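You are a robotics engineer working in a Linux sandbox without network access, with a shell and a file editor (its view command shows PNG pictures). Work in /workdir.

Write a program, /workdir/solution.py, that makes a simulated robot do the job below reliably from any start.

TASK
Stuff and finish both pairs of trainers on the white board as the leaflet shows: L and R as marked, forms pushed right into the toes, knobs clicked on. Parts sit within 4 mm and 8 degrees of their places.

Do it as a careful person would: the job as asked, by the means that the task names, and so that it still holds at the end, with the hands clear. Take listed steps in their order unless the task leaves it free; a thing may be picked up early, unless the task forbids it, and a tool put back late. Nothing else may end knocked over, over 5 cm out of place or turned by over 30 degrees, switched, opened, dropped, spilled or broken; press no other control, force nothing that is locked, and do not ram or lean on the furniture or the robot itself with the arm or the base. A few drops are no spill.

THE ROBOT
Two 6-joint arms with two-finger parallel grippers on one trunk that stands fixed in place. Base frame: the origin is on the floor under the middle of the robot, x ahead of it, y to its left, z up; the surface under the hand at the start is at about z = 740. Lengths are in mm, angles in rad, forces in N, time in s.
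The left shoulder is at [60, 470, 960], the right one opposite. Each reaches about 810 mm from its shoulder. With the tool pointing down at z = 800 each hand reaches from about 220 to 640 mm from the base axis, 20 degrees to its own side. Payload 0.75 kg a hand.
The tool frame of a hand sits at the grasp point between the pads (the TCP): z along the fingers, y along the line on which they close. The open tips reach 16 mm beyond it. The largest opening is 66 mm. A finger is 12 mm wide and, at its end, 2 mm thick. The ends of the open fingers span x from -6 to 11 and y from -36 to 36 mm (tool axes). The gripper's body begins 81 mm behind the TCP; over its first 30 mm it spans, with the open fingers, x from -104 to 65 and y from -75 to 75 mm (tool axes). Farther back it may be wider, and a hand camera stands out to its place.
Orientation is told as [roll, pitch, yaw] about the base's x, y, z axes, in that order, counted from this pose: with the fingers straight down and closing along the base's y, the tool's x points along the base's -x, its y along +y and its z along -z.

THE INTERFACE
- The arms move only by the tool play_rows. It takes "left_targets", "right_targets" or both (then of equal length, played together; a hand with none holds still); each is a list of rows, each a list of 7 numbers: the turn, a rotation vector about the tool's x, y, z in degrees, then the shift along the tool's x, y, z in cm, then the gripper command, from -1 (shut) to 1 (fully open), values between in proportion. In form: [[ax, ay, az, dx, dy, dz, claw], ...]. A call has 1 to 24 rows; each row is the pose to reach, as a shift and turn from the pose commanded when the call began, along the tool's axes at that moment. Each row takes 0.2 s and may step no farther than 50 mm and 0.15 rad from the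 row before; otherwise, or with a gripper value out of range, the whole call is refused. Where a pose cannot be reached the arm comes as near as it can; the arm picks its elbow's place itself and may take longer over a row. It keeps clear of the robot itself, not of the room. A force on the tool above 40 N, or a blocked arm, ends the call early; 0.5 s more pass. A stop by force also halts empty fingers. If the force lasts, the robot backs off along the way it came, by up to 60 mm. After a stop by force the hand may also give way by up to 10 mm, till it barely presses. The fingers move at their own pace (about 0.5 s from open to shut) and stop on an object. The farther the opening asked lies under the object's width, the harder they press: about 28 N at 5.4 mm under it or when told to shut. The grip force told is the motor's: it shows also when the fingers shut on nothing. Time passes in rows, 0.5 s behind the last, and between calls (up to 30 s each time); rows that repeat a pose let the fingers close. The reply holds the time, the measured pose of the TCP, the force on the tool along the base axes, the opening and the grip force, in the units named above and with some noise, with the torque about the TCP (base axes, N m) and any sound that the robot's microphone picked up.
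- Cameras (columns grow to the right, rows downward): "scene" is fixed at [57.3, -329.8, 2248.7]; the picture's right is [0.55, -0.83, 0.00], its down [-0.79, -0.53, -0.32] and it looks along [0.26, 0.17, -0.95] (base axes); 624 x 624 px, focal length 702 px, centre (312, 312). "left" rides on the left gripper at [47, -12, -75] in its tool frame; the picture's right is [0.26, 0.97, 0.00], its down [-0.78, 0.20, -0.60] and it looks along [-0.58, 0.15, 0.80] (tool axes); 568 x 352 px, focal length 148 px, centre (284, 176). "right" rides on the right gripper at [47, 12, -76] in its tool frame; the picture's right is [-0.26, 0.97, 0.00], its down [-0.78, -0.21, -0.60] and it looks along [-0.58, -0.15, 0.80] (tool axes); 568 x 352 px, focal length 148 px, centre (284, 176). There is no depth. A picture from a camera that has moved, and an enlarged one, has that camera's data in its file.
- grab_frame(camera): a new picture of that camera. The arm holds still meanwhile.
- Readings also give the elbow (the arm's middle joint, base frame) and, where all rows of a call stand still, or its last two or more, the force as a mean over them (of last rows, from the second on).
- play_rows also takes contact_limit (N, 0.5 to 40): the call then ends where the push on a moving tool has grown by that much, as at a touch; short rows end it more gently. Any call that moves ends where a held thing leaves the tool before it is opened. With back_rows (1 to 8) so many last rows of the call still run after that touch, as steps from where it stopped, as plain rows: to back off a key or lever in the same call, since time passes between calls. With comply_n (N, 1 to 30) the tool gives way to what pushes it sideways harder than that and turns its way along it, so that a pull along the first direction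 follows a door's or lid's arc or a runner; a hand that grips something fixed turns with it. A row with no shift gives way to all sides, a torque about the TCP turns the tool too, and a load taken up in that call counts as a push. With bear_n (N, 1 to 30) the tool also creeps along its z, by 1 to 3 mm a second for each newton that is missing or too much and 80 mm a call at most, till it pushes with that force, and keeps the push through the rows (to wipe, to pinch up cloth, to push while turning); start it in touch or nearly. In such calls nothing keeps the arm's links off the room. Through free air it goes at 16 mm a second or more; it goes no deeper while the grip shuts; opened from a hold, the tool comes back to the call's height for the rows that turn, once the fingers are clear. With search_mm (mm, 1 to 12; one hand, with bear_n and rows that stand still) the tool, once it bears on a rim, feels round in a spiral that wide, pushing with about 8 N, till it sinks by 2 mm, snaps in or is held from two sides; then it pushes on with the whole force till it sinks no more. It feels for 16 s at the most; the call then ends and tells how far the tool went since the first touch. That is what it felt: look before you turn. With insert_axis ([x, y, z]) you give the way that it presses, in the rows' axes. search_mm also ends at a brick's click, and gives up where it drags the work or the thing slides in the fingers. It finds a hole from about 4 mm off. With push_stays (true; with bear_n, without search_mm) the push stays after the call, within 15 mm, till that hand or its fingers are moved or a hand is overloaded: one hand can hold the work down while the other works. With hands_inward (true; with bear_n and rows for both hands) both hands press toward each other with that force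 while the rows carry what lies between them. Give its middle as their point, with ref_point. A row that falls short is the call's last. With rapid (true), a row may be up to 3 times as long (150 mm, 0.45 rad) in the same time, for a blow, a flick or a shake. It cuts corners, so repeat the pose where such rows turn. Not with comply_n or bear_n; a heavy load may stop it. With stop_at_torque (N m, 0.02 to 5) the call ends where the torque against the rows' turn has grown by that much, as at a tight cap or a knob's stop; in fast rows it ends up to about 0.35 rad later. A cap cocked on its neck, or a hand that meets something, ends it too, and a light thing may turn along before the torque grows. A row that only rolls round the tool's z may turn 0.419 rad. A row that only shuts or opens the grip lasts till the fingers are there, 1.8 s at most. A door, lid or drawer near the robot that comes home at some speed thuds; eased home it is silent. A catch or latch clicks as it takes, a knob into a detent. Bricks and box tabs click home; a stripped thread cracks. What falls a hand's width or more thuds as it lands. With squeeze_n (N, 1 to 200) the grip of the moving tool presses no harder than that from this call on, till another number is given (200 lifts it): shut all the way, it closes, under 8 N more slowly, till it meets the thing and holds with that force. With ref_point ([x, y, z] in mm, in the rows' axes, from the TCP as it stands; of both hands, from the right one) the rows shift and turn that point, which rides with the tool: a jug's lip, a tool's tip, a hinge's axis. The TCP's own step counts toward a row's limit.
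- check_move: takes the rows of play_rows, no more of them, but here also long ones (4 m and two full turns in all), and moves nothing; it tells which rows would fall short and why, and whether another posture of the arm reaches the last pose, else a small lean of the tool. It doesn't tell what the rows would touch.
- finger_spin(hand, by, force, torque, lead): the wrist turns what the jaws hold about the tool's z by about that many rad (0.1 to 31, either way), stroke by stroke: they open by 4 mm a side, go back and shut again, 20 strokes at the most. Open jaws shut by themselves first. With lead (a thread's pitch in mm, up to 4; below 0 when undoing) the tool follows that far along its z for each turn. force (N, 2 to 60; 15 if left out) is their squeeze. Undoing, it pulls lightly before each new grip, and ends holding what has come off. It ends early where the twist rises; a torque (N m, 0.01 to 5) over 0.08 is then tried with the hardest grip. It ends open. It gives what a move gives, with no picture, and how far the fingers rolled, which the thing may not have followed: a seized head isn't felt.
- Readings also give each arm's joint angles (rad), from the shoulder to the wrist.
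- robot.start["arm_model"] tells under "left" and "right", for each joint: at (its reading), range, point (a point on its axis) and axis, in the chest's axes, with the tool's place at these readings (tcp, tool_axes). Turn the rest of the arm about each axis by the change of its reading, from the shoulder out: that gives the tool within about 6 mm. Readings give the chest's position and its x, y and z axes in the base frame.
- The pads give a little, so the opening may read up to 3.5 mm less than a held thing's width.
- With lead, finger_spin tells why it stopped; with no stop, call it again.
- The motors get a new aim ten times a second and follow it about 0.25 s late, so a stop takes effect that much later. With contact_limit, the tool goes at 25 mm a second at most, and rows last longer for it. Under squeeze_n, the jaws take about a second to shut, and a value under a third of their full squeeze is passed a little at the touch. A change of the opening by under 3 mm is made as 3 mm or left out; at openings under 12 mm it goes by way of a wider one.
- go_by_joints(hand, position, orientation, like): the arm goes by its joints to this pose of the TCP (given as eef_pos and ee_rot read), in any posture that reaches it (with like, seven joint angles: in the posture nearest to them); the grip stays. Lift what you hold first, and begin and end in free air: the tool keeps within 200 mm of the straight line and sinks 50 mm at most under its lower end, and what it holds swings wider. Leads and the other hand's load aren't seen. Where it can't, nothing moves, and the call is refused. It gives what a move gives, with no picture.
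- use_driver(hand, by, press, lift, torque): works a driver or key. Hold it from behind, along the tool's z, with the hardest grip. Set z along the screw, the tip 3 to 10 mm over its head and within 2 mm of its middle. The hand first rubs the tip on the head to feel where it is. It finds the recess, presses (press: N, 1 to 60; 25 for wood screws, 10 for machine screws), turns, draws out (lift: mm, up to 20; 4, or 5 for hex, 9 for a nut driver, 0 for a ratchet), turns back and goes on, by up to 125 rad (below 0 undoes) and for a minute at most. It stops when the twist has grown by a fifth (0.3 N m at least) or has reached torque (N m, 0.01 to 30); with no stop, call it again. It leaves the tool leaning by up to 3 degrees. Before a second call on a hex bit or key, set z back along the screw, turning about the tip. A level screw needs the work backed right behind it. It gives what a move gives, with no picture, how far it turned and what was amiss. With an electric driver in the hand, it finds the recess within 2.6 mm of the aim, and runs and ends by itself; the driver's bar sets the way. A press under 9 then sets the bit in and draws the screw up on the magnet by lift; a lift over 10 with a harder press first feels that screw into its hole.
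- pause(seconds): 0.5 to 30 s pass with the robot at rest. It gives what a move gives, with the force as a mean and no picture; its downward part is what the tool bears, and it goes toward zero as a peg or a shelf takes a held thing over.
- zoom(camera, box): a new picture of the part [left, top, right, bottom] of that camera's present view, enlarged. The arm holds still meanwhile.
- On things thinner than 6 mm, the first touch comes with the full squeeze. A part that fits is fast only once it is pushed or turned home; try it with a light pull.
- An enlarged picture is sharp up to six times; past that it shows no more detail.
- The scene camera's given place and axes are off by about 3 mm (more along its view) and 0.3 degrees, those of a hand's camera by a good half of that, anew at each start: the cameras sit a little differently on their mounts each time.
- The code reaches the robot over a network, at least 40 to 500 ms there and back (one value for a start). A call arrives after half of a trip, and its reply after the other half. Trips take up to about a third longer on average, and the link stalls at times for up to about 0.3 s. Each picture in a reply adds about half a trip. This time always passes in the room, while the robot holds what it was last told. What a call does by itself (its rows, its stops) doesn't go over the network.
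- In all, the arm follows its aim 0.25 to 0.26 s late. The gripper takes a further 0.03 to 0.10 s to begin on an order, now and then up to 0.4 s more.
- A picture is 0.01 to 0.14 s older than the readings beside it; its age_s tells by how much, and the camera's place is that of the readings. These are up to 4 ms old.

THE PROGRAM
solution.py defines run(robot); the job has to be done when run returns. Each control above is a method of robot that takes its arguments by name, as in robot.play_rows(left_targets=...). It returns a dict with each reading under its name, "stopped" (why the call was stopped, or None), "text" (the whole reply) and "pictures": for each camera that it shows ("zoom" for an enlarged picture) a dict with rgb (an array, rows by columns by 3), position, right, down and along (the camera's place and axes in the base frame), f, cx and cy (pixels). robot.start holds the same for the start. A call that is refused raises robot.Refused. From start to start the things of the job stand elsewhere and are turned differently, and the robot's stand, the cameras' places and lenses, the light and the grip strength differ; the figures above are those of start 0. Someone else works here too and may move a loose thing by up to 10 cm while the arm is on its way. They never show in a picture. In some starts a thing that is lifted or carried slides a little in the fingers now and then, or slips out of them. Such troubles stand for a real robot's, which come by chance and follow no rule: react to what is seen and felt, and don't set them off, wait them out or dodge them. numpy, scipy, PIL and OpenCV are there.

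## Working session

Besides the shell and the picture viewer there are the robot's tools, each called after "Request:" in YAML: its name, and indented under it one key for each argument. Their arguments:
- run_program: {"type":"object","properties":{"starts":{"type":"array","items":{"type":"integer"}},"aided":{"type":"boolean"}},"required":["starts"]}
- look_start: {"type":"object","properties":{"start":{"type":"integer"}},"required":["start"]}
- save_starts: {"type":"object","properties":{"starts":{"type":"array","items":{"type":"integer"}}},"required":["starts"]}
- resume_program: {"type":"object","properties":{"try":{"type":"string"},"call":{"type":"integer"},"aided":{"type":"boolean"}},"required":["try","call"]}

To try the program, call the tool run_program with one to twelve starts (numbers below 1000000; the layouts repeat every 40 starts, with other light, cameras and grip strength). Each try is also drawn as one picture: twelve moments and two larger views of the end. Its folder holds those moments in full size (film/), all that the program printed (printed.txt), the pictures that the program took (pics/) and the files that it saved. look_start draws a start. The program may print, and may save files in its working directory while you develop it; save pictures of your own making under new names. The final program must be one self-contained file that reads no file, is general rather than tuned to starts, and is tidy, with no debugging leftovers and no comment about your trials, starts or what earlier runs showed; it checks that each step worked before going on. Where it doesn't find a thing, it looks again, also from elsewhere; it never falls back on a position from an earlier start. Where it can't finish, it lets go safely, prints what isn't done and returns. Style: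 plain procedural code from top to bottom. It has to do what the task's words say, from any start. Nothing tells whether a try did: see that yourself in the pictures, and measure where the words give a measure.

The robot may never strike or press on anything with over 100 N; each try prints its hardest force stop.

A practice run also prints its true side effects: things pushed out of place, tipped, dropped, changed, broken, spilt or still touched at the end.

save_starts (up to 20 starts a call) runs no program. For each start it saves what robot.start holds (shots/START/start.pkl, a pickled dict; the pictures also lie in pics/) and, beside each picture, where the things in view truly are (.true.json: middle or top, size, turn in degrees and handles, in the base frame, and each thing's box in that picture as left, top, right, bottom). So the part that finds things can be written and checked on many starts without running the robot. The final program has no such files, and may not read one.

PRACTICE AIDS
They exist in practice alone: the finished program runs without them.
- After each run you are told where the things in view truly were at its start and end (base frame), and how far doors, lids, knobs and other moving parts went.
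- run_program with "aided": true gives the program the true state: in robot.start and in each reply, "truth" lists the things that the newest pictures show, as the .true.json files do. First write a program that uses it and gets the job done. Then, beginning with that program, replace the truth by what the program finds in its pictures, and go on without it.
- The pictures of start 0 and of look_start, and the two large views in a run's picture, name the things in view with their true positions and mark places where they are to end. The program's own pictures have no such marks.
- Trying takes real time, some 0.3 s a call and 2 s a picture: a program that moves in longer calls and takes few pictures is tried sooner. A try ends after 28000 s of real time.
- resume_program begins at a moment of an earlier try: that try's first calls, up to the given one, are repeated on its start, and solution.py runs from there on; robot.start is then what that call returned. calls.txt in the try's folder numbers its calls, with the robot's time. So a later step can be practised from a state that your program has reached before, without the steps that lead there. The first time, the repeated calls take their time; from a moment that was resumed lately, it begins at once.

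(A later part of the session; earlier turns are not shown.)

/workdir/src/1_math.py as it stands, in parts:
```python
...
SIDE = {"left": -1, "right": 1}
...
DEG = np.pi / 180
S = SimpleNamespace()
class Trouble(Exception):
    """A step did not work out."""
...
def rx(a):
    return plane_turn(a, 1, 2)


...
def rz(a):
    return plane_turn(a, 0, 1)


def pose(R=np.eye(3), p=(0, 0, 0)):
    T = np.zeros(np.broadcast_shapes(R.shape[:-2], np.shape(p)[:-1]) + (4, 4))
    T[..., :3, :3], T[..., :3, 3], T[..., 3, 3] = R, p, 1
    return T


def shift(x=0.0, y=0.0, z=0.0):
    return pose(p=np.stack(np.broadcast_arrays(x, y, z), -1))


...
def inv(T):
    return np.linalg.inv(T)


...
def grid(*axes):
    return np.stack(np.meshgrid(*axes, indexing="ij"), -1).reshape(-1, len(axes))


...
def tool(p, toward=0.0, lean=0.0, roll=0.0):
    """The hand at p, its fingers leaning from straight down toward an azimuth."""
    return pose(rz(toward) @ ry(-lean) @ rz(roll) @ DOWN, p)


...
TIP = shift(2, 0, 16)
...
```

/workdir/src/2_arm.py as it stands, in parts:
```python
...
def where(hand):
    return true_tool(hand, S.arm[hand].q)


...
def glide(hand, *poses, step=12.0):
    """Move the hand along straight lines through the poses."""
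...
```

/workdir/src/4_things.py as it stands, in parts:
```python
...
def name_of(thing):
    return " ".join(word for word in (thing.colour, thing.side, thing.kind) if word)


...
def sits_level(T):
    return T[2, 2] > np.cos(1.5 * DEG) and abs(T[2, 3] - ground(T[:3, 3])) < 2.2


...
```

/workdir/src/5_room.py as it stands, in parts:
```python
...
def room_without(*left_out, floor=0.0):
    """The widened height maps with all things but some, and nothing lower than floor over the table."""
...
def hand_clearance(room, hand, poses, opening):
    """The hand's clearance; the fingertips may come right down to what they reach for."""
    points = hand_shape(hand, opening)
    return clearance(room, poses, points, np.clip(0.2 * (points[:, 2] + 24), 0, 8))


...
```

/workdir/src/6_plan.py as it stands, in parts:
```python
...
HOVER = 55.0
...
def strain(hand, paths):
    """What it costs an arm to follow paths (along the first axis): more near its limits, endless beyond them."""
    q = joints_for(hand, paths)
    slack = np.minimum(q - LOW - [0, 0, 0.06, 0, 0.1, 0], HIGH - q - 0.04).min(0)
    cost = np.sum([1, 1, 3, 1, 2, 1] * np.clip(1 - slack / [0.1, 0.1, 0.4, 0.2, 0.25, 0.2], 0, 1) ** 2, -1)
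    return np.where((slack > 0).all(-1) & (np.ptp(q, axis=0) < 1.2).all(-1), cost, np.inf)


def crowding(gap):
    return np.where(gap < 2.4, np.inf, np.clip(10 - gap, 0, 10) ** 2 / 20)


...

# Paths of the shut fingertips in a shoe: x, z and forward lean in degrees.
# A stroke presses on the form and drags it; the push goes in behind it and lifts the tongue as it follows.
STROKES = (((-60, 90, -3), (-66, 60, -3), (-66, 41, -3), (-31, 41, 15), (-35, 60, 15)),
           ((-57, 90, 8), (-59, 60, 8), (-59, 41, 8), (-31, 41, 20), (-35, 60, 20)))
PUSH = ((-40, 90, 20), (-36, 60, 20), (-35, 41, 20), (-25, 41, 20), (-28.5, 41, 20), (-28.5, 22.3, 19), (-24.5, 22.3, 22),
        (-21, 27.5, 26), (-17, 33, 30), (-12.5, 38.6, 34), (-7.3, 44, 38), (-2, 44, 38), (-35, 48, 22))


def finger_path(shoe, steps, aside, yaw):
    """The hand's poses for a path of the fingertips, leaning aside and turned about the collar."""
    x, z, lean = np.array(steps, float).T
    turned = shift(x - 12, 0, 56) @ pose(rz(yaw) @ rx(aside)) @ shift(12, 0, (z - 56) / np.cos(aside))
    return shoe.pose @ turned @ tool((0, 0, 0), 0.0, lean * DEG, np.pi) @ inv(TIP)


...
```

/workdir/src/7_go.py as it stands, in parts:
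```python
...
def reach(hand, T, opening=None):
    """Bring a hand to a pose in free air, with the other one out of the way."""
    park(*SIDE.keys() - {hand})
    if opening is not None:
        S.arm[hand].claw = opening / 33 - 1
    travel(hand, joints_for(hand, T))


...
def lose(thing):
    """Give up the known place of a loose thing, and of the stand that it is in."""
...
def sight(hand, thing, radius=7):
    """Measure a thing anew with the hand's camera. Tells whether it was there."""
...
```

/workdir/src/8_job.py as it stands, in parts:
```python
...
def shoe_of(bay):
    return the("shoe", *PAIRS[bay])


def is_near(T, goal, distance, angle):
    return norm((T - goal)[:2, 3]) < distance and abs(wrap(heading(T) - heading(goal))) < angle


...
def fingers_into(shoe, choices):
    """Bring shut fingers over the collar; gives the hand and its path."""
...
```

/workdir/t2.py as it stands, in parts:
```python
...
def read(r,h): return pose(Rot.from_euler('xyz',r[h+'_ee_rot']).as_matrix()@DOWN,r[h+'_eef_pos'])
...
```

```bash
cd /workdir && cat src/7_go.py src/8_job.py
```

```text
# ---------------------------------------------------------------- going about

def park_angles(hand):
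    return inverse(hand, tool([130, -720 * SIDE[hand], 1020], -1.3 * SIDE[hand]))


def travel(hand, end):
    """Go to a posture by a clear route. An empty hand keeps above all that might lie on the table."""
    arm, leg = S.arm[hand], S.arm[hand].leg
    if leg is None:
        path = route(hand, arm.q, end, room_without(floor=100), 66)
    else:
        path = route(hand, arm.q, end, room_without(leg.thing), leg.grips.widths[1],
                     apply(inv(leg.grip), SOLID[leg.thing.kind][::7]), leg.thing.kind == "shoe")
    if path is None:
        raise Trouble("the %s hand has no clear way" % hand)
    follow(hand, path)
    if arm.lost:
        jump(hand, end)


def park(*hands):
    for hand in hands:
        if abs(S.arm[hand].q - park_angles(hand)).max() > 0.1:
            travel(hand, park_angles(hand))


def reach(hand, T, opening=None):
    """Bring a hand to a pose in free air, with the other one out of the way."""
    park(*SIDE.keys() - {hand})
    if opening is not None:
        S.arm[hand].claw = opening / 33 - 1
    travel(hand, joints_for(hand, T))


def calibrate(hand):
    """Learn the arm's errors by looking at the empty board from several postures."""
    arm, middle = S.arm[hand], apply(S.board, [-30, -40 * SIDE[hand], TOP])
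    way, room = bearing(hand, middle), room_without(floor=100)
    for aside, lean, roll in np.array([(0, 35, 0), (55, 35, -10), (0, 12, 70), (-55, 35, 10), (-35, 45, -50), (30, 45, 70),
                                       (0, 15, -30), (-30, 25, 0), (30, 25, 0), (0, 20, 30), (-70, 25, 0), (70, 25, 0)]) * DEG:
        T = tool(middle, way + aside, lean, roll) @ shift(z=-165 / np.cos(lean) ** 0.7)
        T = shift(*-max(norm(wrist(hand, T)) - 580, 0) * np.array([np.cos(way), np.sin(way), 0])) @ T
        if len(arm.sightings) < 7 and np.isfinite(strain(hand, T[None])) and hand_clearance(room, hand, T, 66) >= 15:
            reach(hand, T)
            view = look(hand, box_corners(S.board, (-130, -205, 0), (130, 205, 20)))
            sight_board(hand, view, (0.14, 0.07, 0.04, 0.03, 0)[min(len(arm.sightings), 4)])
    if len(arm.sightings) < 4:
        raise Trouble("the %s camera does not find the board" % hand)


# ---------------------------------------------------------------- keeping track of things

def all_found():
    return not any(lacking(kind) for kind in ("shoe", "form", "knob", "ring", "card"))


def lose(thing):
    """Give up the known place of a loose thing, and of the stand that it is in."""
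    for stand in known("stand"):
        if thing.kind == "card" and apart(stand.pose, thing.pose) < 12:
            forget(stand)
    if not thing.form and not thing.knob:
        forget(thing)


def look_from_above(spot):
    """A view of the table around a spot from whichever hand gets there best, or None."""
    poses = flat(*spot[:2], np.arange(24) * np.pi / 12) @ tool((-130, 0, 230), 0.0, -10 * DEG)
    room = room_without(floor=100)
    costs = np.array([strain(hand, poses[None]) + crowding(hand_clearance(room, hand, poses, 66) - 10) for hand in SIDE])
    if not np.isfinite(costs.min()):
        return None
    side, k = np.unravel_index(costs.argmin(), costs.shape)
    reach(list(SIDE)[side], poses[k], 66)
    return look(list(SIDE)[side], box_corners(flat(*spot[:2]), (-120, -120, 0), (120, 120, 40)))


def survey():
    """Find what is lacking: in the scene camera's view, then from above, beginning where that view is hidden."""
    park(*SIDE)
    view = look_over_table()
    for thing in [t for t in S.things if t.kind != "stand" and not t.placed]:
        fit = refine([view], thing, thing.pose)
        if fit.shown > 30 and fit.share < 0.35:
            lose(thing)
    find_loose(view)
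    spots = apply(S.board, grid((-170, -30, 90), np.arange(-520, 521, 130), [0]))
    seen = [in_view(view, *pixels(view, spot + block((-60, -60, 5), (60, 60, 5), 15))).mean() for spot in spots]
    for spot in spots[np.argsort(seen + 0.003 * spots[:, 0])]:
        view = None if all_found() else look_from_above(spot)
        if view is not None:
            find_loose(view)


def sight(hand, thing, radius=7):
    """Measure a thing anew with the hand's camera. Tells whether it was there."""
    region = box_corners(thing.pose, (-10, -25, 55), (85, 25, 75)) if thing.kind == "shoe" else solid_of(thing)
    view = look(hand, np.vstack([region + 15, region - 15]))
    leg = S.arm[hand].leg
    if leg is not None:
        hide(view, apply(where(hand) @ inv(leg.grip), SOLID[leg.thing.kind] * 1.05))
    return locate(view, thing, radius) or locate(view, thing, 18)


# ---------------------------------------------------------------- picking up and setting down

def go_over(leg):
    """Hover over the thing and check where it is."""
    reach(leg.hand, shift(z=HOVER) @ leg.thing.pose @ leg.grip, leg.grips.opening)
    if not sight(leg.hand, leg.thing):
        lose(leg.thing)
        raise Trouble("the %s is not where it was" % name_of(leg.thing))


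def check_hold(leg):
    if not leg.grips.widths[0] < S.arm[leg.hand].width < leg.grips.widths[1]:
        raise Trouble("the %s is not held" % name_of(leg.thing))


def come_down(hand, T):
    glide(hand, shift(z=12) @ T)
    settle(hand, shift(z=12) @ T)
    glide(hand, T, step=5)


def take(leg, lift=HOVER):
    """Grip the thing that the hand hovers over and lift it."""
    hand, thing, arm = leg.hand, leg.thing, S.arm[leg.hand]
    T = thing.pose @ leg.grip
    come_down(hand, T)
    settle(hand, T, 1.5, 2)
    miss = (inv(T) @ where(hand))[:3, 3]
    if norm(miss) > 5:
        raise Trouble("something keeps the hand from the %s" % name_of(thing))
    leg.grip, leg.origin, arm.leg = leg.grip @ shift(miss[0], 0, miss[2]), thing.pose, leg
    set_claw(hand, 0)
    check_hold(leg)
    arm.load = float(thing.kind == "shoe")
    glide(hand, shift(z=min(lift, 20)) @ T, step=6)
    glide(hand, shift(z=lift) @ T)
    check_hold(leg)


def fetch(leg):
    """Pick the thing up and carry it to the start of its path."""
    take(leg)
    reach(leg.hand, leg.path[0] @ leg.grip)
    check_hold(leg)


def let_go(leg, T, away):
    """Open the fingers on the thing at pose T and withdraw to where it would have the pose away."""
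    arm = S.arm[leg.hand]
    set_claw(leg.hand, leg.grips.opening)
    leg.thing.pose, arm.leg, arm.load = T, None, 0.0
    glide(leg.hand, away @ leg.grip, step=9)


def set_down(leg, T):
    come_down(leg.hand, T @ leg.grip)
    S.arm[leg.hand].load = 0.0
    settle(leg.hand, T @ leg.grip, 1.0)
    check_hold(leg)
    let_go(leg, T, shift(z=HOVER) @ T)


def advance(leg):
    """Do one leg. Tells whether the thing now hangs over its goal."""
    if leg is None:
        raise Trouble("no grip and no way are free")
    go_over(leg)
    fetch(leg)
    if not leg.last:
        set_down(leg, leg.path[-1])
    return leg.last


def seek(leg, entry, end):
    """Lower the held thing from before an opening into it, trying around where it snags. Gives the hand's pose there."""
    hand, angle = leg.hand, np.arange(19) * 2.4
    for aside in shift(*(1.5 * np.sqrt(np.arange(19)) * [np.cos(angle), np.sin(angle)])):
        glide(hand, aside @ entry @ leg.grip, step=8)
        settle(hand, aside @ entry @ leg.grip, 0.9)
        T = aside @ end @ leg.grip
        glide(hand, shift(z=-1.5) @ T, step=3)
        check_hold(leg)
        if where(hand)[2, 3] < T[2, 3] + 3:
            return T
    raise Trouble("the %s does not go in" % name_of(leg.thing))


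def recover():
    """Put back what is held, clear the hands and look again."""
    for hand, arm in S.arm.items():
        leg = arm.leg
        if leg is not None:
            try:
                check_hold(leg)
                reach(hand, shift(z=HOVER) @ leg.origin @ leg.grip)
                set_down(leg, leg.origin)
            except Trouble:
                arm.leg, arm.load = None, 0.0
                lose(leg.thing)
                set_claw(hand, leg.grips.opening)
    survey()


# ---------------------------------------------------------------- the steps
# Each of them does one round of work and tells whether the step is done.

PAIRS = (("black", "L"), ("black", "R"), ("orange", "L"), ("orange", "R"))


def the(kind, *which):
    if not known(kind, *which):
        raise Trouble("the %s is not to be seen" % " ".join([*which, kind]))
    return known(kind, *which)[0]


def shoe_of(bay):
    return the("shoe", *PAIRS[bay])


def is_near(T, goal, distance, angle):
    return norm((T - goal)[:2, 3]) < distance and abs(wrap(heading(T) - heading(goal))) < angle


def seat_shoe(bay):
    """Bring a shoe to its bay, look at it there and set it right."""
    shoe, goal = shoe_of(bay), bay_pose(bay)
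    leg = plan(shoe, [from_over(goal)])
    if leg is None:
        raise Trouble("no way is free for the %s" % name_of(shoe))
    go_over(leg)
    shoe.placed = is_near(shoe.pose, goal, 2.0, 2.5 * DEG)
    if shoe.placed:
        return True
    if is_near(shoe.pose, goal, 10, 6 * DEG):
        take(leg, 12)
        set_down(leg, goal)
    else:
        fetch(leg)
        set_down(leg, leg.path[-1])
    return False


def pass_ahead():
    """Move the orange left shoe to its own side now, if the black pair would bar its way."""
    shoe, goal = shoe_of(2), bay_pose(2)
    second, now = shoe_of(1), shoe_of(1).pose
    second.pose = bay_pose(1)
    later = plan(shoe, [from_over(goal)])
    second.pose = now
    if later is not None and later.cost < 11:
        return True
    spots = [spot for spot in resting_places(shoe, room_without(shoe), goal)
             if is_near(spot.path[-1], S.board @ shift(y=-320), 130, 35 * DEG)]
    leg = plan(shoe, spots) if spots else None
    if leg is None or advance(leg) and not set_down(leg, leg.path[-1]):
        return True
    return False


def leg_for(kind, places, bay):
    """The next leg for a form or knob for a bay, shared out so that the later bays are served well too."""
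    the(kind)
    shoes = [shoe_of(i) for i in range(bay, 4)]
    legs = [[plan(thing, places(shoe), shoe) for thing in known(kind)] for shoe in shoes]
    costs = np.array([[40 if leg is None else leg.cost for leg in row] for row in legs], float)
    costs[0] = 1.2 * costs[0] - 1000
    return legs[0][linear_sum_assignment(costs)[1][0]]


def put_form(bay):
    """Slip a form into the shoe, round end first."""
    shoe, leg = shoe_of(bay), leg_for("form", form_places, bay)
    if not advance(leg):
        return False
    path = leg.path @ leg.grip
    settle(leg.hand, path[0])
    glide(leg.hand, *path[1:], step=5)
    if apart(where(leg.hand), path[-1]) > 8:
        glide(leg.hand, *path[-2::-1], step=6)
        raise Trouble("the form jams in the %s" % name_of(shoe))
    check_hold(leg)
    forget(leg.thing)
    shoe.form = True
    let_go(leg, leg.path[-1], leg.path[0])
    return True


def fingers_into(shoe, choices):
    """Bring shut fingers over the collar; gives the hand and its path."""
    cost, hand, path, way = plan_fingers(shoe, choices)
    if not np.isfinite(cost):
        raise Trouble("no hand gets into the %s" % name_of(shoe))
    reach(hand, path[0], 0)
    settle(hand, path[0])
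    return hand, path


def fingertip(hand, shoe):
    return (inv(shoe.pose) @ where(hand) @ TIP)[:3, 3]


def drag_form(bay):
    """Stroke the form forward until the fingers drop in behind it."""
    shoe = shoe_of(bay)
    hand, path = fingers_into(shoe, STROKES)
    for _ in range(8):
        glide(hand, path[1], step=9)
        glide(hand, path[2], step=4)
        behind = fingertip(hand, shoe)[2] < 45
        glide(hand, *path[3:], step=3.5)
        if behind:
            break
    glide(hand, path[0])
    if not behind:
        raise Trouble("the form does not move in the %s" % name_of(shoe))
    return True


def push_form(bay):
    """Push the form right into the toe, and check how deep the fingers got."""
    shoe = shoe_of(bay)
    hand, path = fingers_into(shoe, [PUSH])
    glide(hand, *path[1:3], step=9)
    glide(hand, *path[3:-1], step=3)
    deepest = where(hand)
    glide(hand, path[-1], path[0], step=7)
    go_over(plan(shoe, [from_over(bay_pose(bay))]))
    return (inv(shoe.pose) @ deepest @ TIP)[0, 3] > -5


def click_knob(bay):
    """Set a knob on the shoe's post and press until it is heard to snap."""
    shoe, leg = shoe_of(bay), leg_for("knob", knob_places, bay)
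    if not advance(leg):
        return False
    end = inv(shoe.pose) @ leg.path[-1]
    sight(leg.hand, shoe, 4)
    end = shoe.pose @ end
    S.snapped = False
    T = seek(leg, shift(z=14) @ end, shift(z=1) @ end)
    for beyond in (22, 30, 38, 46):
        if not S.snapped:
            glide(leg.hand, shift(z=-beyond) @ T, step=4)
    glide(leg.hand, T, step=6)
    if not S.snapped:
        glide(leg.hand, leg.path[0] @ leg.grip, step=6)
        raise Trouble("the knob does not click on the %s" % name_of(shoe))
    forget(leg.thing)
    shoe.knob = True
    let_go(leg, end, shift(z=HOVER) @ end)
    return True


def slide_in(thing, places, rim, rest):
    """Bring the ring or the card over its peg or slot, lower it past the rim, let go and look at it."""
    leg = plan(thing, places)
    if not advance(leg):
        return False
    end = leg.path[-1]
    lowest = apply(end, SOLID[thing.kind])[:, 2].min()
    seek(leg, shift(z=TABLE + rim + 4 - lowest) @ end, end)
    let_go(leg, rest, leg.path[0])
    thing.placed = sight(leg.hand, thing, 4) and is_near(thing.pose, rest, 4, 8 * DEG)
    return True


def hang_ring(colour):
    return slide_in(the("ring", colour), ring_places(colour), PEG_TOP, S.board @ shift(*PEGS[colour], BOARD_TOP))


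def slot_card():
    return slide_in(the("card"), card_places(), SLOT_TOP, S.board @ shift(SLOT, 0, BOARD_TOP))


def get_ready():
    for hand in SIDE:
        jump(hand, park_angles(hand))
    if not find_board():
        raise Trouble("the board is not to be seen")
    S.room = bare_room()
    for hand in SIDE:
        calibrate(hand)
    survey()
    return True


def list_steps():
    """The job in the leaflet's order: what is to be done, the step and its arguments."""
    names = ["the %s %s trainer" % pair for pair in PAIRS]
    steps = [("finding the board and the parts", get_ready)]
    for bay, name in enumerate(names):
        steps += [("making way", pass_ahead)] * (bay == 1) + [(name + " in its bay", seat_shoe, bay)]
    for bay, name in enumerate(names):
        steps += [("a form in the toe of " + name, step, bay) for step in (put_form, drag_form, push_form, seat_shoe)]
    for bay, name in enumerate(names):
        steps += [("a knob on " + name, step, bay) for step in (click_knob, seat_shoe)]
    steps += [("the %s ring on its peg" % colour, hang_ring, colour) for colour in PEGS]
    return steps + [("the card in its slot", slot_card)]


def persist(step, *arguments):
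    """Repeat a step until it is done, starting afresh after trouble. Tells whether it got done."""
    troubles, muddled = 0, False
    for _ in range(14):
        try:
            if muddled:
                recover()
            muddled = False
            if step(*arguments):
                return True
        except (Trouble, S.robot.Refused) as trouble:
            print("Trouble:", trouble)
            troubles, muddled = troubles + 1, True
            if troubles > 4:
                break
    return False


def run(robot):
    start_arms(robot)
    start_cameras()
    S.things, steps = [], list_steps()
    while steps and persist(*steps[0][1:]):
        steps.pop(0)
    park(*SIDE)
    print("Not done: " + "; ".join(dict.fromkeys(step[0] for step in steps)) if steps else "All done.")
```

```bash
cd /workdir && cat exp/f4.py exp/job.py j.sh k.sh lg.sh build.sh; ls exp
```

```text
def trial():
    for bay, d in ((0, 3),):
        shoe = shoe_of(bay)
        hand, path = fingers_into(shoe, STROKES)
        def at(x, z, lean): return finger_path(shoe, [(x, z, lean)], 0., 0.)[0]
        for i in range(12):
            glide(hand, at(-62, 58, 10), step=9); glide(hand, at(-62, 41, 10), step=4); z = fingertip(hand, shoe)
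            if z[2] < 45: break
            glide(hand, at(-31, 45, 10), step=16); e = fingertip(hand, shoe)
            glide(hand, at(-35, 64, 15), step=8); sight(hand, shoe)
            log('STROKE', np.round(z), np.round(e), in_shoe(shoe))
        log('behind', state(hand, shoe))
        glide(hand, at(-40, 41, 16), at(-26, 41, 20), step=4); log('level', state(hand, shoe)); sight(hand, shoe)
        glide(hand, at(-30, 41, 20), at(-30, 23, 18), step=3); log('low', state(hand, shoe))
        for p in PUSH[6:-2]:
            glide(hand, at(p[0] + d, *p[1:]), step=3); log(p, state(hand, shoe))
        for x in (0, 4, 8, 12):
            glide(hand, at(x, 44, 38), step=3); log(x, state(hand, shoe))
        glide(hand, at(-35, 48, 22), at(-40, 90, 20), step=7)
        sight(hand, shoe)
        for x, z, lean in ((-40, 110, 0), (-60, 100, 15), (-90, 110, 25)):
            glide(hand, at(-40, 130, 10))
            reach(hand, shoe.pose @ tool((x, 0, z + 16), 0., lean * DEG), 66)
            keep(look(hand, box_corners(shoe.pose, (-40, -40, 15), (10, 40, 70))), 'back'); log('back', in_shoe(shoe))
# full job with logging; RESUME = (run, checkpoint) continues from a checkpoint
def nearest_truth(kind, p):
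    name = {'shoe': 'trainer'}.get(kind, kind)
    ts = truths(name) if S.robot.truth else []
    return min(ts, key=lambda t: norm(np.array(t['centre']) - p)) if ts else None
MID = dict(shoe=47, form=16, knob=5.75, ring=7, card=37.5, stand=9)
def vs_truth(kind, T):
    p = apply(T, [0, 0, MID[kind]]); t = nearest_truth(kind, p)
    if t is None: return ''
    c = np.array(t['centre']) + OFF
    yaw = wrap(heading(T) - (t['yaw'] + 90) * DEG) / DEG
    if kind == 'card': yaw = (yaw + 90) % 180 - 90
    return 'truth-me %s' % np.round(c - p, 1) + (' yaw %.1f' % -yaw if kind in ('shoe', 'form', 'card') else '') + ' tilt %d/%d' % (t['tilt'], np.arccos(min(1, T[2, 2])) / DEG)
def rel(T):
    D = inv(S.board) @ T
    return '(%.1f %.1f %.1f @%.1f)' % (*D[:3, 3], heading(D) / DEG)
OFF = np.zeros(3)
def wrapped(name, after=None, before=None):
    f = globals()[name]
    def g(*a, **k):
        if before: before(*a)
        out = f(*a, **k)
        if after: after(out, *a)
        return out
    g.__name__ = name
    globals()[name] = g
LAST = {}
def in_shoe(shoe):
    if not S.robot.truth: return ''
    s = nearest_truth('shoe', shoe.pose[:3, 3] + [0, 0, 47]); f = nearest_truth('form', shoe.pose[:3, 3] + [0, 0, 35])
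    if s is None: return ''
    out = 'shoe %s tilt %d' % (rel(shift(*OFF) @ true_pose(s)), s['tilt'])
    if f is not None:
        c = apply(inv(true_pose(s)), f['centre'])
        if norm(c) < 120: out += ' form %s yaw %.0f tilt %d' % (np.round(c), wrap((f['yaw'] - s['yaw']) * DEG) / DEG, f['tilt'])
    return out
def peek(hand, tag):
    if AIDED: keep(look(hand, box_corners(where(hand), (-50, -55, -10), (50, 55, 60))), tag)
def set_off():
    global OFF
    d = [apply(t.pose, [0, 0, MID[t.kind]]) - nearest_truth(t.kind, t.pose[:3, 3])['centre'] for t in S.things if t.kind in ('knob', 'ring', 'form')] if S.robot.truth else []
    if d and not hasattr(S, 'off'): S.off = np.r_[np.median(d, 0)[:2], 0]
    OFF = getattr(S, 'off', OFF)
def instrument():
    wrapped('look', lambda v, *a: LAST.update(view=v))
    wrapped('look_over_table', lambda v: keep(v, 'table'))
    wrapped('refine', lambda f, *a: LAST.update(fit=f))
    wrapped('calibrate', lambda o, h: log('cal', h, len(S.arm[h].sightings), np.round([norm((true_tool(h, q) @ true_seat(h))[:3, 3] - seen[:3, 3]) for q, seen, w in S.arm[h].sightings], 1)))
    def after_survey(o):
        if AIDED: look('scene'); set_off()
        log('survey', all_found(), rel(np.eye(4)), ' '.join(name_of(t).replace(' ', '_') + rel(t.pose) for t in S.things) if not all_found() else '', 'off', OFF)
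    wrapped('survey', after_survey)
    wrapped('look_from_above', lambda v, spot: (log('lookout', spot, v is not None), v is not None and keep(v, 'lookout')))
    def after_sight(ok, hand, thing, *a):
        v, f = LAST['view'], LAST['fit']; v.thing = pickle.loads(pickle.dumps(thing)); v.before = LAST['pose']; v.board = S.board; keep(v, 'sight_' + thing.kind)
        log('  sight', name_of(thing), ok, '%d/%d' % (f.met, f.shown), rel(thing.pose), 'moved %s' % np.round((thing.pose - LAST['pose'])[:2, 3], 1), vs_truth(thing.kind, thing.pose))
    wrapped('sight', after_sight, lambda hand, thing, *a: LAST.update(pose=thing.pose))
    wrapped('go_over', before=lambda leg: log(' leg', name_of(leg.thing), 'cost %.1f' % leg.cost, [(h[0], int(k), rel(T)) for h, k, T in leg.legs]))
    def held(leg, tag):
        peek(leg.hand, tag); log('  ' + tag, 'width', S.arm[leg.hand].width, 'q', S.arm[leg.hand].q, vs_truth(leg.thing.kind, where(leg.hand) @ inv(leg.grip)) if AIDED else '')
    wrapped('fetch', lambda o, leg: held(leg, 'held'))
    wrapped('seek', lambda T, leg, a, b: (log('  seek aside', np.round((T - b @ leg.grip)[:2, 3], 1), 'lag %.1f' % (where(leg.hand) - T)[2, 3]), held(leg, 'in')))
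    wrapped('let_go', before=lambda leg, T, away: log('  let go', diff(where(leg.hand), T @ leg.grip), S.arm[leg.hand].width))
    wrapped('plan_fingers', lambda o, *a: log('  fingers', '%.1f' % o[0], o[1], o[3]))
    def after_tip(p, hand, shoe):
        peek(hand, 'tip'); log('  tip', np.round(p, 1), in_shoe(shoe))
    wrapped('recover', before=lambda: log('RECOVER'))
    global print
    print = lambda *a: (log(*a), _print(*a))
def experiment(robot):
    global AIDED
    AIDED = bool(robot.start.get('truth')) or RESUME is not None and FORCE_AIDED
    if RESUME:
        restore(robot, '/workdir/runs/%s/ck_%02d.pkl' % RESUME); first = RESUME[1]; set_off()
    else:
        start_arms(Counter(robot)); start_cameras(); S.things = []; first = 0
    instrument()
    if 'trial' in globals(): return trial()
    steps = list_steps()
    for i in range(first, min(len(steps), STOP)):
        if i > first: checkpoint('%02d' % i)
        log('STEP', i, steps[i][1].__name__, steps[i][2:], 'cpu %.0f' % time.process_time())
        ok = persist(*steps[i][1:])
        if AIDED and steps[i][1].__name__ in ('put_form', 'drag_form', 'push_form', 'click_knob'):
            keep(look('scene', box_corners(bay_pose(steps[i][2]), (-120, -60, 0), (120, 60, 90))), 'after'); log('  AFTER', in_shoe(shoe_of(steps[i][2])))
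        if not ok:
            print('FAILED at', i, steps[i][0]); break
    park(*SIDE)
    keep(look('scene', box_corners(S.board, (-150, -220, 0), (150, 220, 90))), 'end')
    if AIDED:
        for t in known('shoe'): log('END', name_of(t), in_shoe(t))
        for t in S.robot.truth:
            if t['name'].split()[-1] in ('knob', 'ring', 'card'): log('END', t['name'], rel(shift(*OFF) @ true_pose(t)), t['tilt'])

def state(hand, shoe):
    F = np.round(S.robot.last.get(hand + '_ft_force', 0))
    peek(hand, 'tip'); t1 = S.robot.truth
    s = shift(*OFF) @ true_pose(nearest_truth('shoe', shoe.pose[:3, 3] + [0, 0, 47]))
    tg = [t for t in t1 if 'tongue' in t['name'] and norm(np.array(t['centre']) - apply(s, [2, 0, 65])) < 40]
    return 'F %s tip %s true %s tongue %s %s' % (F, np.round(fingertip(hand, shoe), 1), np.round((inv(s) @ where(hand) @ TIP)[:3, 3], 1), [x for k, x in tg[0].items() if k in TONGUE_KEYS] if tg else '?', in_shoe(shoe))
TONGUE_KEYS = ('now',)
#!/bin/bash
# ./j.sh [STOP] [RUN STEP] : development build of the whole job
cd /workdir
if [ -n "$2" ]; then R="('$2', $3)"; grep "CHECKPOINT $(printf %02d $3) " runs/$2/log.txt; else R=None; fi
(echo "RESUME = $R; STOP = ${1:-99}; FORCE_AIDED = True"; cat exp/job.py) > /tmp/e.py; ./build.sh /tmp/e.py
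#!/bin/bash
# ./k.sh NAME RUN STEP : job harness + exp/NAME.py (defines trial()) from a checkpoint
cd /workdir
grep "CHECKPOINT $(printf %02d $3) " runs/$2/log.txt
(echo "RESUME = ('$2', $3); STOP = 99; FORCE_AIDED = True"; cat exp/job.py exp/$1.py) > /tmp/e.py; ./build.sh /tmp/e.py
#!/bin/bash
# ./lg.sh [START] : log of the newest run
r=$(ls -d /workdir/runs/*_start${1:-*} | tail -1); grep -v CHECKPOINT $r/log.txt | sed 's/truth-me/t-m/; s/  */ /g; s/\. /./g' | cut -c1-${W:-190}
#!/bin/bash
# ./build.sh exp/NAME.py -> solution.py (development build);  ./build.sh -> final build
cd /workdir
if [ -n "$1" ]; then cat src/*.py dev_tail.py "$1" > solution.py; else cat src/*.py > solution.py; fi
python3 -m py_compile solution.py && wc -l solution.py
common.py
e1.py
e10.py
e11.py
e12.py
e13.py
e14.py
e15.py
e16.py
e17.py
e18.py
e19.py
e2.py
e20.py
e21.py
e22.py
e23.py
e24.py
e25.py
e26.py
e3.py
e4.py
e5.py
e6.py
e7.py
e8.py
e9.py
f1.py
f2.py
f3.py
f4.py
job.py
```

```bash
cd /workdir && cp -r src bak/src_1 && python3 - <<'EOF'
import re
p='src/6_plan.py'; s=open(p).read()
a=s.index("# Paths of the shut fingertips"); b=s.index("def finger_path")
s=s[:a]+'''# Paths of the shut fingertips in a shoe: x, z and forward lean in degrees.
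# A stroke presses on the form and drags it; the push goes in behind it and lifts the tongue as it follows.
STROKES = [((-55, 90, lean), (-62, 58, lean), (-62, 41, lean), (-31, 45, lean), (-35, 64, lean + 5),
            (-40, 41, lean + 6), (-26, 41, 20)) for lean in (10, 1)]
PUSH = ((-42, 90, 20), (-42, 60, 20), (-42, 41, 20), (-26, 41, 20), (-30, 41, 20), (-30, 23, 18), (-21.5, 22.3, 22),
        (-18, 27.5, 26), (-14, 33, 30), (-9.5, 38.6, 34), (-4.3, 44, 38), (-1, 44, 38), (-35, 48, 22))


'''+s[b:]
a=s.index("def finger_path")
s=s[:a]+'''def finger_path(steps, aside, yaw):
    """The hand's poses in a shoe for a path of the fingertips, leaning aside and turned about the collar."""
    x, z, lean = np.array(steps, float).T
    turned = shift(x - 12, 0, 56) @ pose(rz(yaw) @ rx(aside)) @ shift(12, 0, (z - 56) / np.cos(aside))
    return turned @ tool((0, 0, 0), 0.0, lean * DEG, np.pi) @ inv(TIP)


def plan_fingers(shoe, choices):
    """The cost, the hand and its poses in the shoe that best follow one of the paths."""
    ways = grid(range(len(choices)), np.arange(-24, 25, 6) * DEG, np.arange(-21, 22, 7) * DEG)
    paths = np.stack([finger_path(choices[int(i)], aside, yaw) for i, aside, yaw in ways], 1)
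    room, found = room_without(shoe), []
    for hand in SIDE:
        costs = strain(hand, shoe.pose @ paths) + ways[:, 0] + 20 * ways[:, 1] ** 2 + 15 * ways[:, 2] ** 2
        k = np.flatnonzero(np.isfinite(costs))
        costs[k] += crowding(hand_clearance(room, hand, shoe.pose @ paths[:, k], 0).min(0))
        found.append((costs.min(), hand, paths[:, costs.argmin()], ways[costs.argmin()] / [1, DEG, DEG]))
    return min(found, key=lambda f: f[0])
'''
open(p,'w').write(s)

p='src/8_job.py'; s=open(p).read()
a=s.index("def fingers_into"); b=s.index("def click_knob")
s=s[:a]+'''def fingers_into(shoe, choices):
    """Bring shut fingers over the collar; gives the hand and its path in the shoe."""
    cost, hand, path, way = plan_fingers(shoe, choices)
    if not np.isfinite(cost):
        raise Trouble("no hand gets into the %s" % name_of(shoe))
    reach(hand, shoe.pose @ path[0], 0)
    confirm(hand, shoe)
    return hand, path


def fingertip(hand, shoe):
    return (inv(shoe.pose) @ where(hand) @ TIP)[:3, 3]


def drag_form(bay):
    """Stroke the form forward until the fingers drop in behind it, and push it under the tongue."""
    shoe = shoe_of(bay)
    hand, (outside, over, down, ahead, up, *push) = fingers_into(shoe, STROKES)
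    for _ in range(16):
        glide(hand, shoe.pose @ over, step=9)
        glide(hand, shoe.pose @ down, step=4)
        if fingertip(hand, shoe)[2] < 45:
            glide(hand, *shoe.pose @ push, step=4)
            glide(hand, shoe.pose @ up, shoe.pose @ outside, step=8)
            return True
        glide(hand, shoe.pose @ ahead, step=16)
        glide(hand, shoe.pose @ up, step=8)
        sight(hand, shoe)
    glide(hand, shoe.pose @ outside)
    raise Trouble("the form does not move in the %s" % name_of(shoe))


def push_form(bay):
    """Push the form right into the toe, and check how deep the fingers got."""
    shoe = shoe_of(bay)
    hand, path = fingers_into(shoe, [PUSH])
    glide(hand, *shoe.pose @ path[1:3], step=6)
    if fingertip(hand, shoe)[2] > 45:
        glide(hand, shoe.pose @ path[0])
        return drag_form(bay) and False
    glide(hand, shoe.pose @ path[3], step=4)
    sight(hand, shoe)
    glide(hand, *shoe.pose @ path[4:6], step=3)
    if fingertip(hand, shoe)[2] < 28:
        glide(hand, *shoe.pose @ path[6:-1], step=3)
    deepest = where(hand)
    glide(hand, *shoe.pose @ path[[-1, 0]], step=7)
    confirm(hand, shoe)
    return (inv(shoe.pose) @ deepest @ TIP)[0, 3] > -6.5


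'''+s[b:]
s=s.replace('''    glide(leg.hand, T, step=6)
    if not S.snapped:
        glide(leg.hand, leg.path[0] @ leg.grip, step=6)''','''    glide(leg.hand, shift(z=1) @ where(leg.hand))
    if not S.snapped:
        glide(leg.hand, leg.path[0] @ leg.grip, step=6)''')
s=s.replace("shoe.placed = is_near(shoe.pose, goal, 2.0, 2.5 * DEG)","shoe.placed = is_near(shoe.pose, goal, 2.0, 2.5 * DEG) and sits_level(shoe.pose)")
open(p,'w').write(s)

p='src/7_go.py'; s=open(p).read()
s=s.replace('''    reach(leg.hand, shift(z=HOVER) @ leg.thing.pose @ leg.grip, leg.grips.opening)
    if not sight(leg.hand, leg.thing):
        lose(leg.thing)
        raise Trouble("the %s is not where it was" % name_of(leg.thing))
''','''    reach(leg.hand, shift(z=HOVER) @ leg.thing.pose @ leg.grip, leg.grips.opening)
    confirm(leg.hand, leg.thing)
''')
s=s.replace('''# ---------------------------------------------------------------- picking up''','''def confirm(hand, thing):
    if not sight(hand, thing):
        lose(thing)
        raise Trouble("the %s is not where it was" % name_of(thing))


# ---------------------------------------------------------------- picking up''')
open(p,'w').write(s)
EOF
cat dev_tail.py; cat t23.py
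```

```text
# ================================================================ DEV ONLY
import pickle, time, traceback, os, glob
np.set_printoptions(precision=2, suppress=True, linewidth=180)
_LOG = open('log.txt', 'w'); _print = print
def log(*a):
    _print('[%d]' % getattr(S.robot, 'n', 0), *a, file=_LOG); _LOG.flush()
def show(T):
    return '(%.1f %.1f %.1f | %s)' % (*T[:3, 3], np.round(Rotation.from_matrix(T[:3, :3]).as_euler('xyz', degrees=True), 1))
def diff(A, B):
    return 'dp %s dr %s' % (np.round(A[:3, 3] - B[:3, 3], 1), np.round(rotvec(A @ inv(B)) / DEG, 1))
class Counter:
    def __init__(self, robot, n=0):
        self.r, self.n, self.start, self.Refused, self.truth, self.clock = robot, n, robot.start, robot.Refused, robot.start.get('truth'), 0
        self.last = robot.start
    def __getattr__(self, name):
        f = getattr(self.r, name)
        def call(**k):
            self.n += 1
            out = f(**k)
            if out.get('truth'): self.truth = out['truth']
            self.clock = out.get('clock', self.clock); self.last = out if 'left_ft_force' in out else self.last
            return out
        return call
def checkpoint(name):
    d = {k: v for k, v in vars(S).items() if k not in ('robot', 'whole')}; d['whole'] = {n: SimpleNamespace(**{**vars(v), 'rgb': None, 'channels': None, 'free': None}) for n, v in S.whole.items()}
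    pickle.dump((S.robot.n, d), open('ck_%s.pkl' % name, 'wb'))
    log('CHECKPOINT', name, 'call', S.robot.n, 'clock', S.robot.clock)
def restore(robot, path):
    n, d = pickle.load(open(path, 'rb'))
    vars(S).update(d); S.robot = Counter(robot, n)
    for a in S.arm.values(): a.load = getattr(a, 'load', 0)
KEPT = []
def keep(view, tag=''):
    v = {k: x for k, x in vars(view).items() if k not in ('channels', 'rgb', 'blurred')}
    v['rgb'] = np.clip(view.rgb, 0, 255).astype(np.uint8); v['tag'] = tag; v['call'] = S.robot.n; v['truth'] = S.robot.truth
    pickle.dump(v, open('v%04d_%s.pkl' % (S.robot.n, tag), 'wb'))
    return view
def true_pose(t):
    return flat(*t['centre'][:2], (t['yaw'] + 90) * DEG, t['foot_top_z'][0])
def truths(name):
    return [t for t in S.robot.truth if t['name'].endswith(name)]
def run(robot):
    try:
        experiment(robot)
    except BaseException:
        _print(traceback.format_exc(), file=_LOG); _LOG.flush()
        _print(traceback.format_exc()[-300:])

"offline dry run of the planner"
exec(open('/workdir/off.py').read())
import time
L=pickle.load(open('/workdir/w/layouts.pkl','rb'))
def setup(s):
    S.board,T=L[s]; S.arm={h:SimpleNamespace(errors=np.zeros(18)) for h in SIDE}; S.things=[]; S.room=bare_room()
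    for t in T:
        k={'trainer':'shoe'}.get(t['name'].split()[-1],t['name'].split()[-1])
        if k in('tongue','stand'): continue
        th=new_thing(k,true_pose(t),'orange' if 'orange' in t['name'] else 'black' if 'black' in t['name'] else None)
        S.things.append(th)
        if k=='card': S.things.append(new_thing('stand',shift(z=-5)@th.pose))
    sh=sorted([t for t in S.things if t.kind=='shoe'],key=lambda t:-t.pose[1,3])
    for t,side in zip(sh,'RLLR'): t.side=side
def of(kind,colour=None,side=None): return [t for t in S.things if t.kind==kind and colour in(None,t.colour) and side in(None,t.side)]
def rel(T): 
    D=inv(S.board)@T; return '%d,%d,%d@%d'%(D[0,3],D[1,3],D[2,3],heading(D)/DEG)
from scipy.optimize import linear_sum_assignment
def choose(things,places,hosts):
    P=[[plan(t,places(h),h) for t in things] for h in hosts]
    C=np.array([[p.cost if p else 30+30*(i==0) for p in r] for i,r in enumerate(P)])
    return [things[linear_sum_assignment(C)[1][0]]]
def go(tag,things,goals,host=None):
    t=time.time(); ps=[p for p in (plan(th,goals,host) for th in things) if p]
    if not ps: out.append(tag+':FAIL'); th=things[0]; th.pose=goals[0].path[-1]; return th
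    p=min(ps,key=lambda p:p.cost); p.thing.pose=p.legs[-1][2]
    gi=[i for i,g in enumerate(goals) if np.allclose(g.path[-1],p.legs[-1][2])][0]
    out.append('%s:%.1f %s'%(tag,p.cost,'>'.join(h[0]+str(k)+('(%s)'%rel(T) if VERB and i<len(p.legs)-1 else '') for i,(h,k,T) in enumerate(p.legs)))+(' g%d'%gi if tag[0] in'fcr' else '')+(' %.0fs'%(time.time()-t) if time.time()-t>4 else ''))
    return p.thing
VERB='-v' in sys.argv
if __name__=='__main__':
  for s in [int(a) for a in sys.argv[1:] if a!='-v']:
    setup(s); out=[]; t0=time.time()
    shoes=[of('shoe',c,d)[0] for c,d in(('black','L'),('black','R'),('orange','L'),('orange','R'))]
    for i,sh in enumerate(shoes): go('s%d'%i,[sh],[from_over(bay_pose(i))])
    out.append('\n  ')
    for i,sh in enumerate(shoes):
        th=go('f%d'%i,choose(of('form'),form_places,shoes[i:]),form_places(sh),sh); S.things=[t for t in S.things if t is not th]
        a=plan_fingers(sh,STROKES); b=plan_fingers(sh,[PUSH]); out.append('[%.1f%s%s %.1f%s%s]'%(a[0],a[1][0],a[3].round().astype(int),b[0],b[1][0],b[3][1:].round().astype(int)))
    out.append('\n  ')
    for i,sh in enumerate(shoes):
        th=go('k%d'%i,choose(of('knob'),knob_places,shoes[i:]),knob_places(sh),sh); S.things=[t for t in S.things if t is not th]; sh.knob=True
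    for c in PEGS: go('r'+c[0],of('ring',c),ring_places(c))
    go('c',of('card'),card_places())
    print(s,S.board[:2,3].round(),'%.0fs'%(time.time()-t0),' | '.join(out),flush=True)
```

```bash
cd /workdir && sed -i "s/wrapped('plan_fingers'/wrapped('drag_form', lambda o, b: log('  dragged', in_shoe(shoe_of(b))))\n    wrapped('fingertip', lambda p, h, s: log('  tip', np.round(p, 1)))\n    wrapped('plan_fingers'/" exp/job.py && ./j.sh
```

```text
1862 solution.py
```

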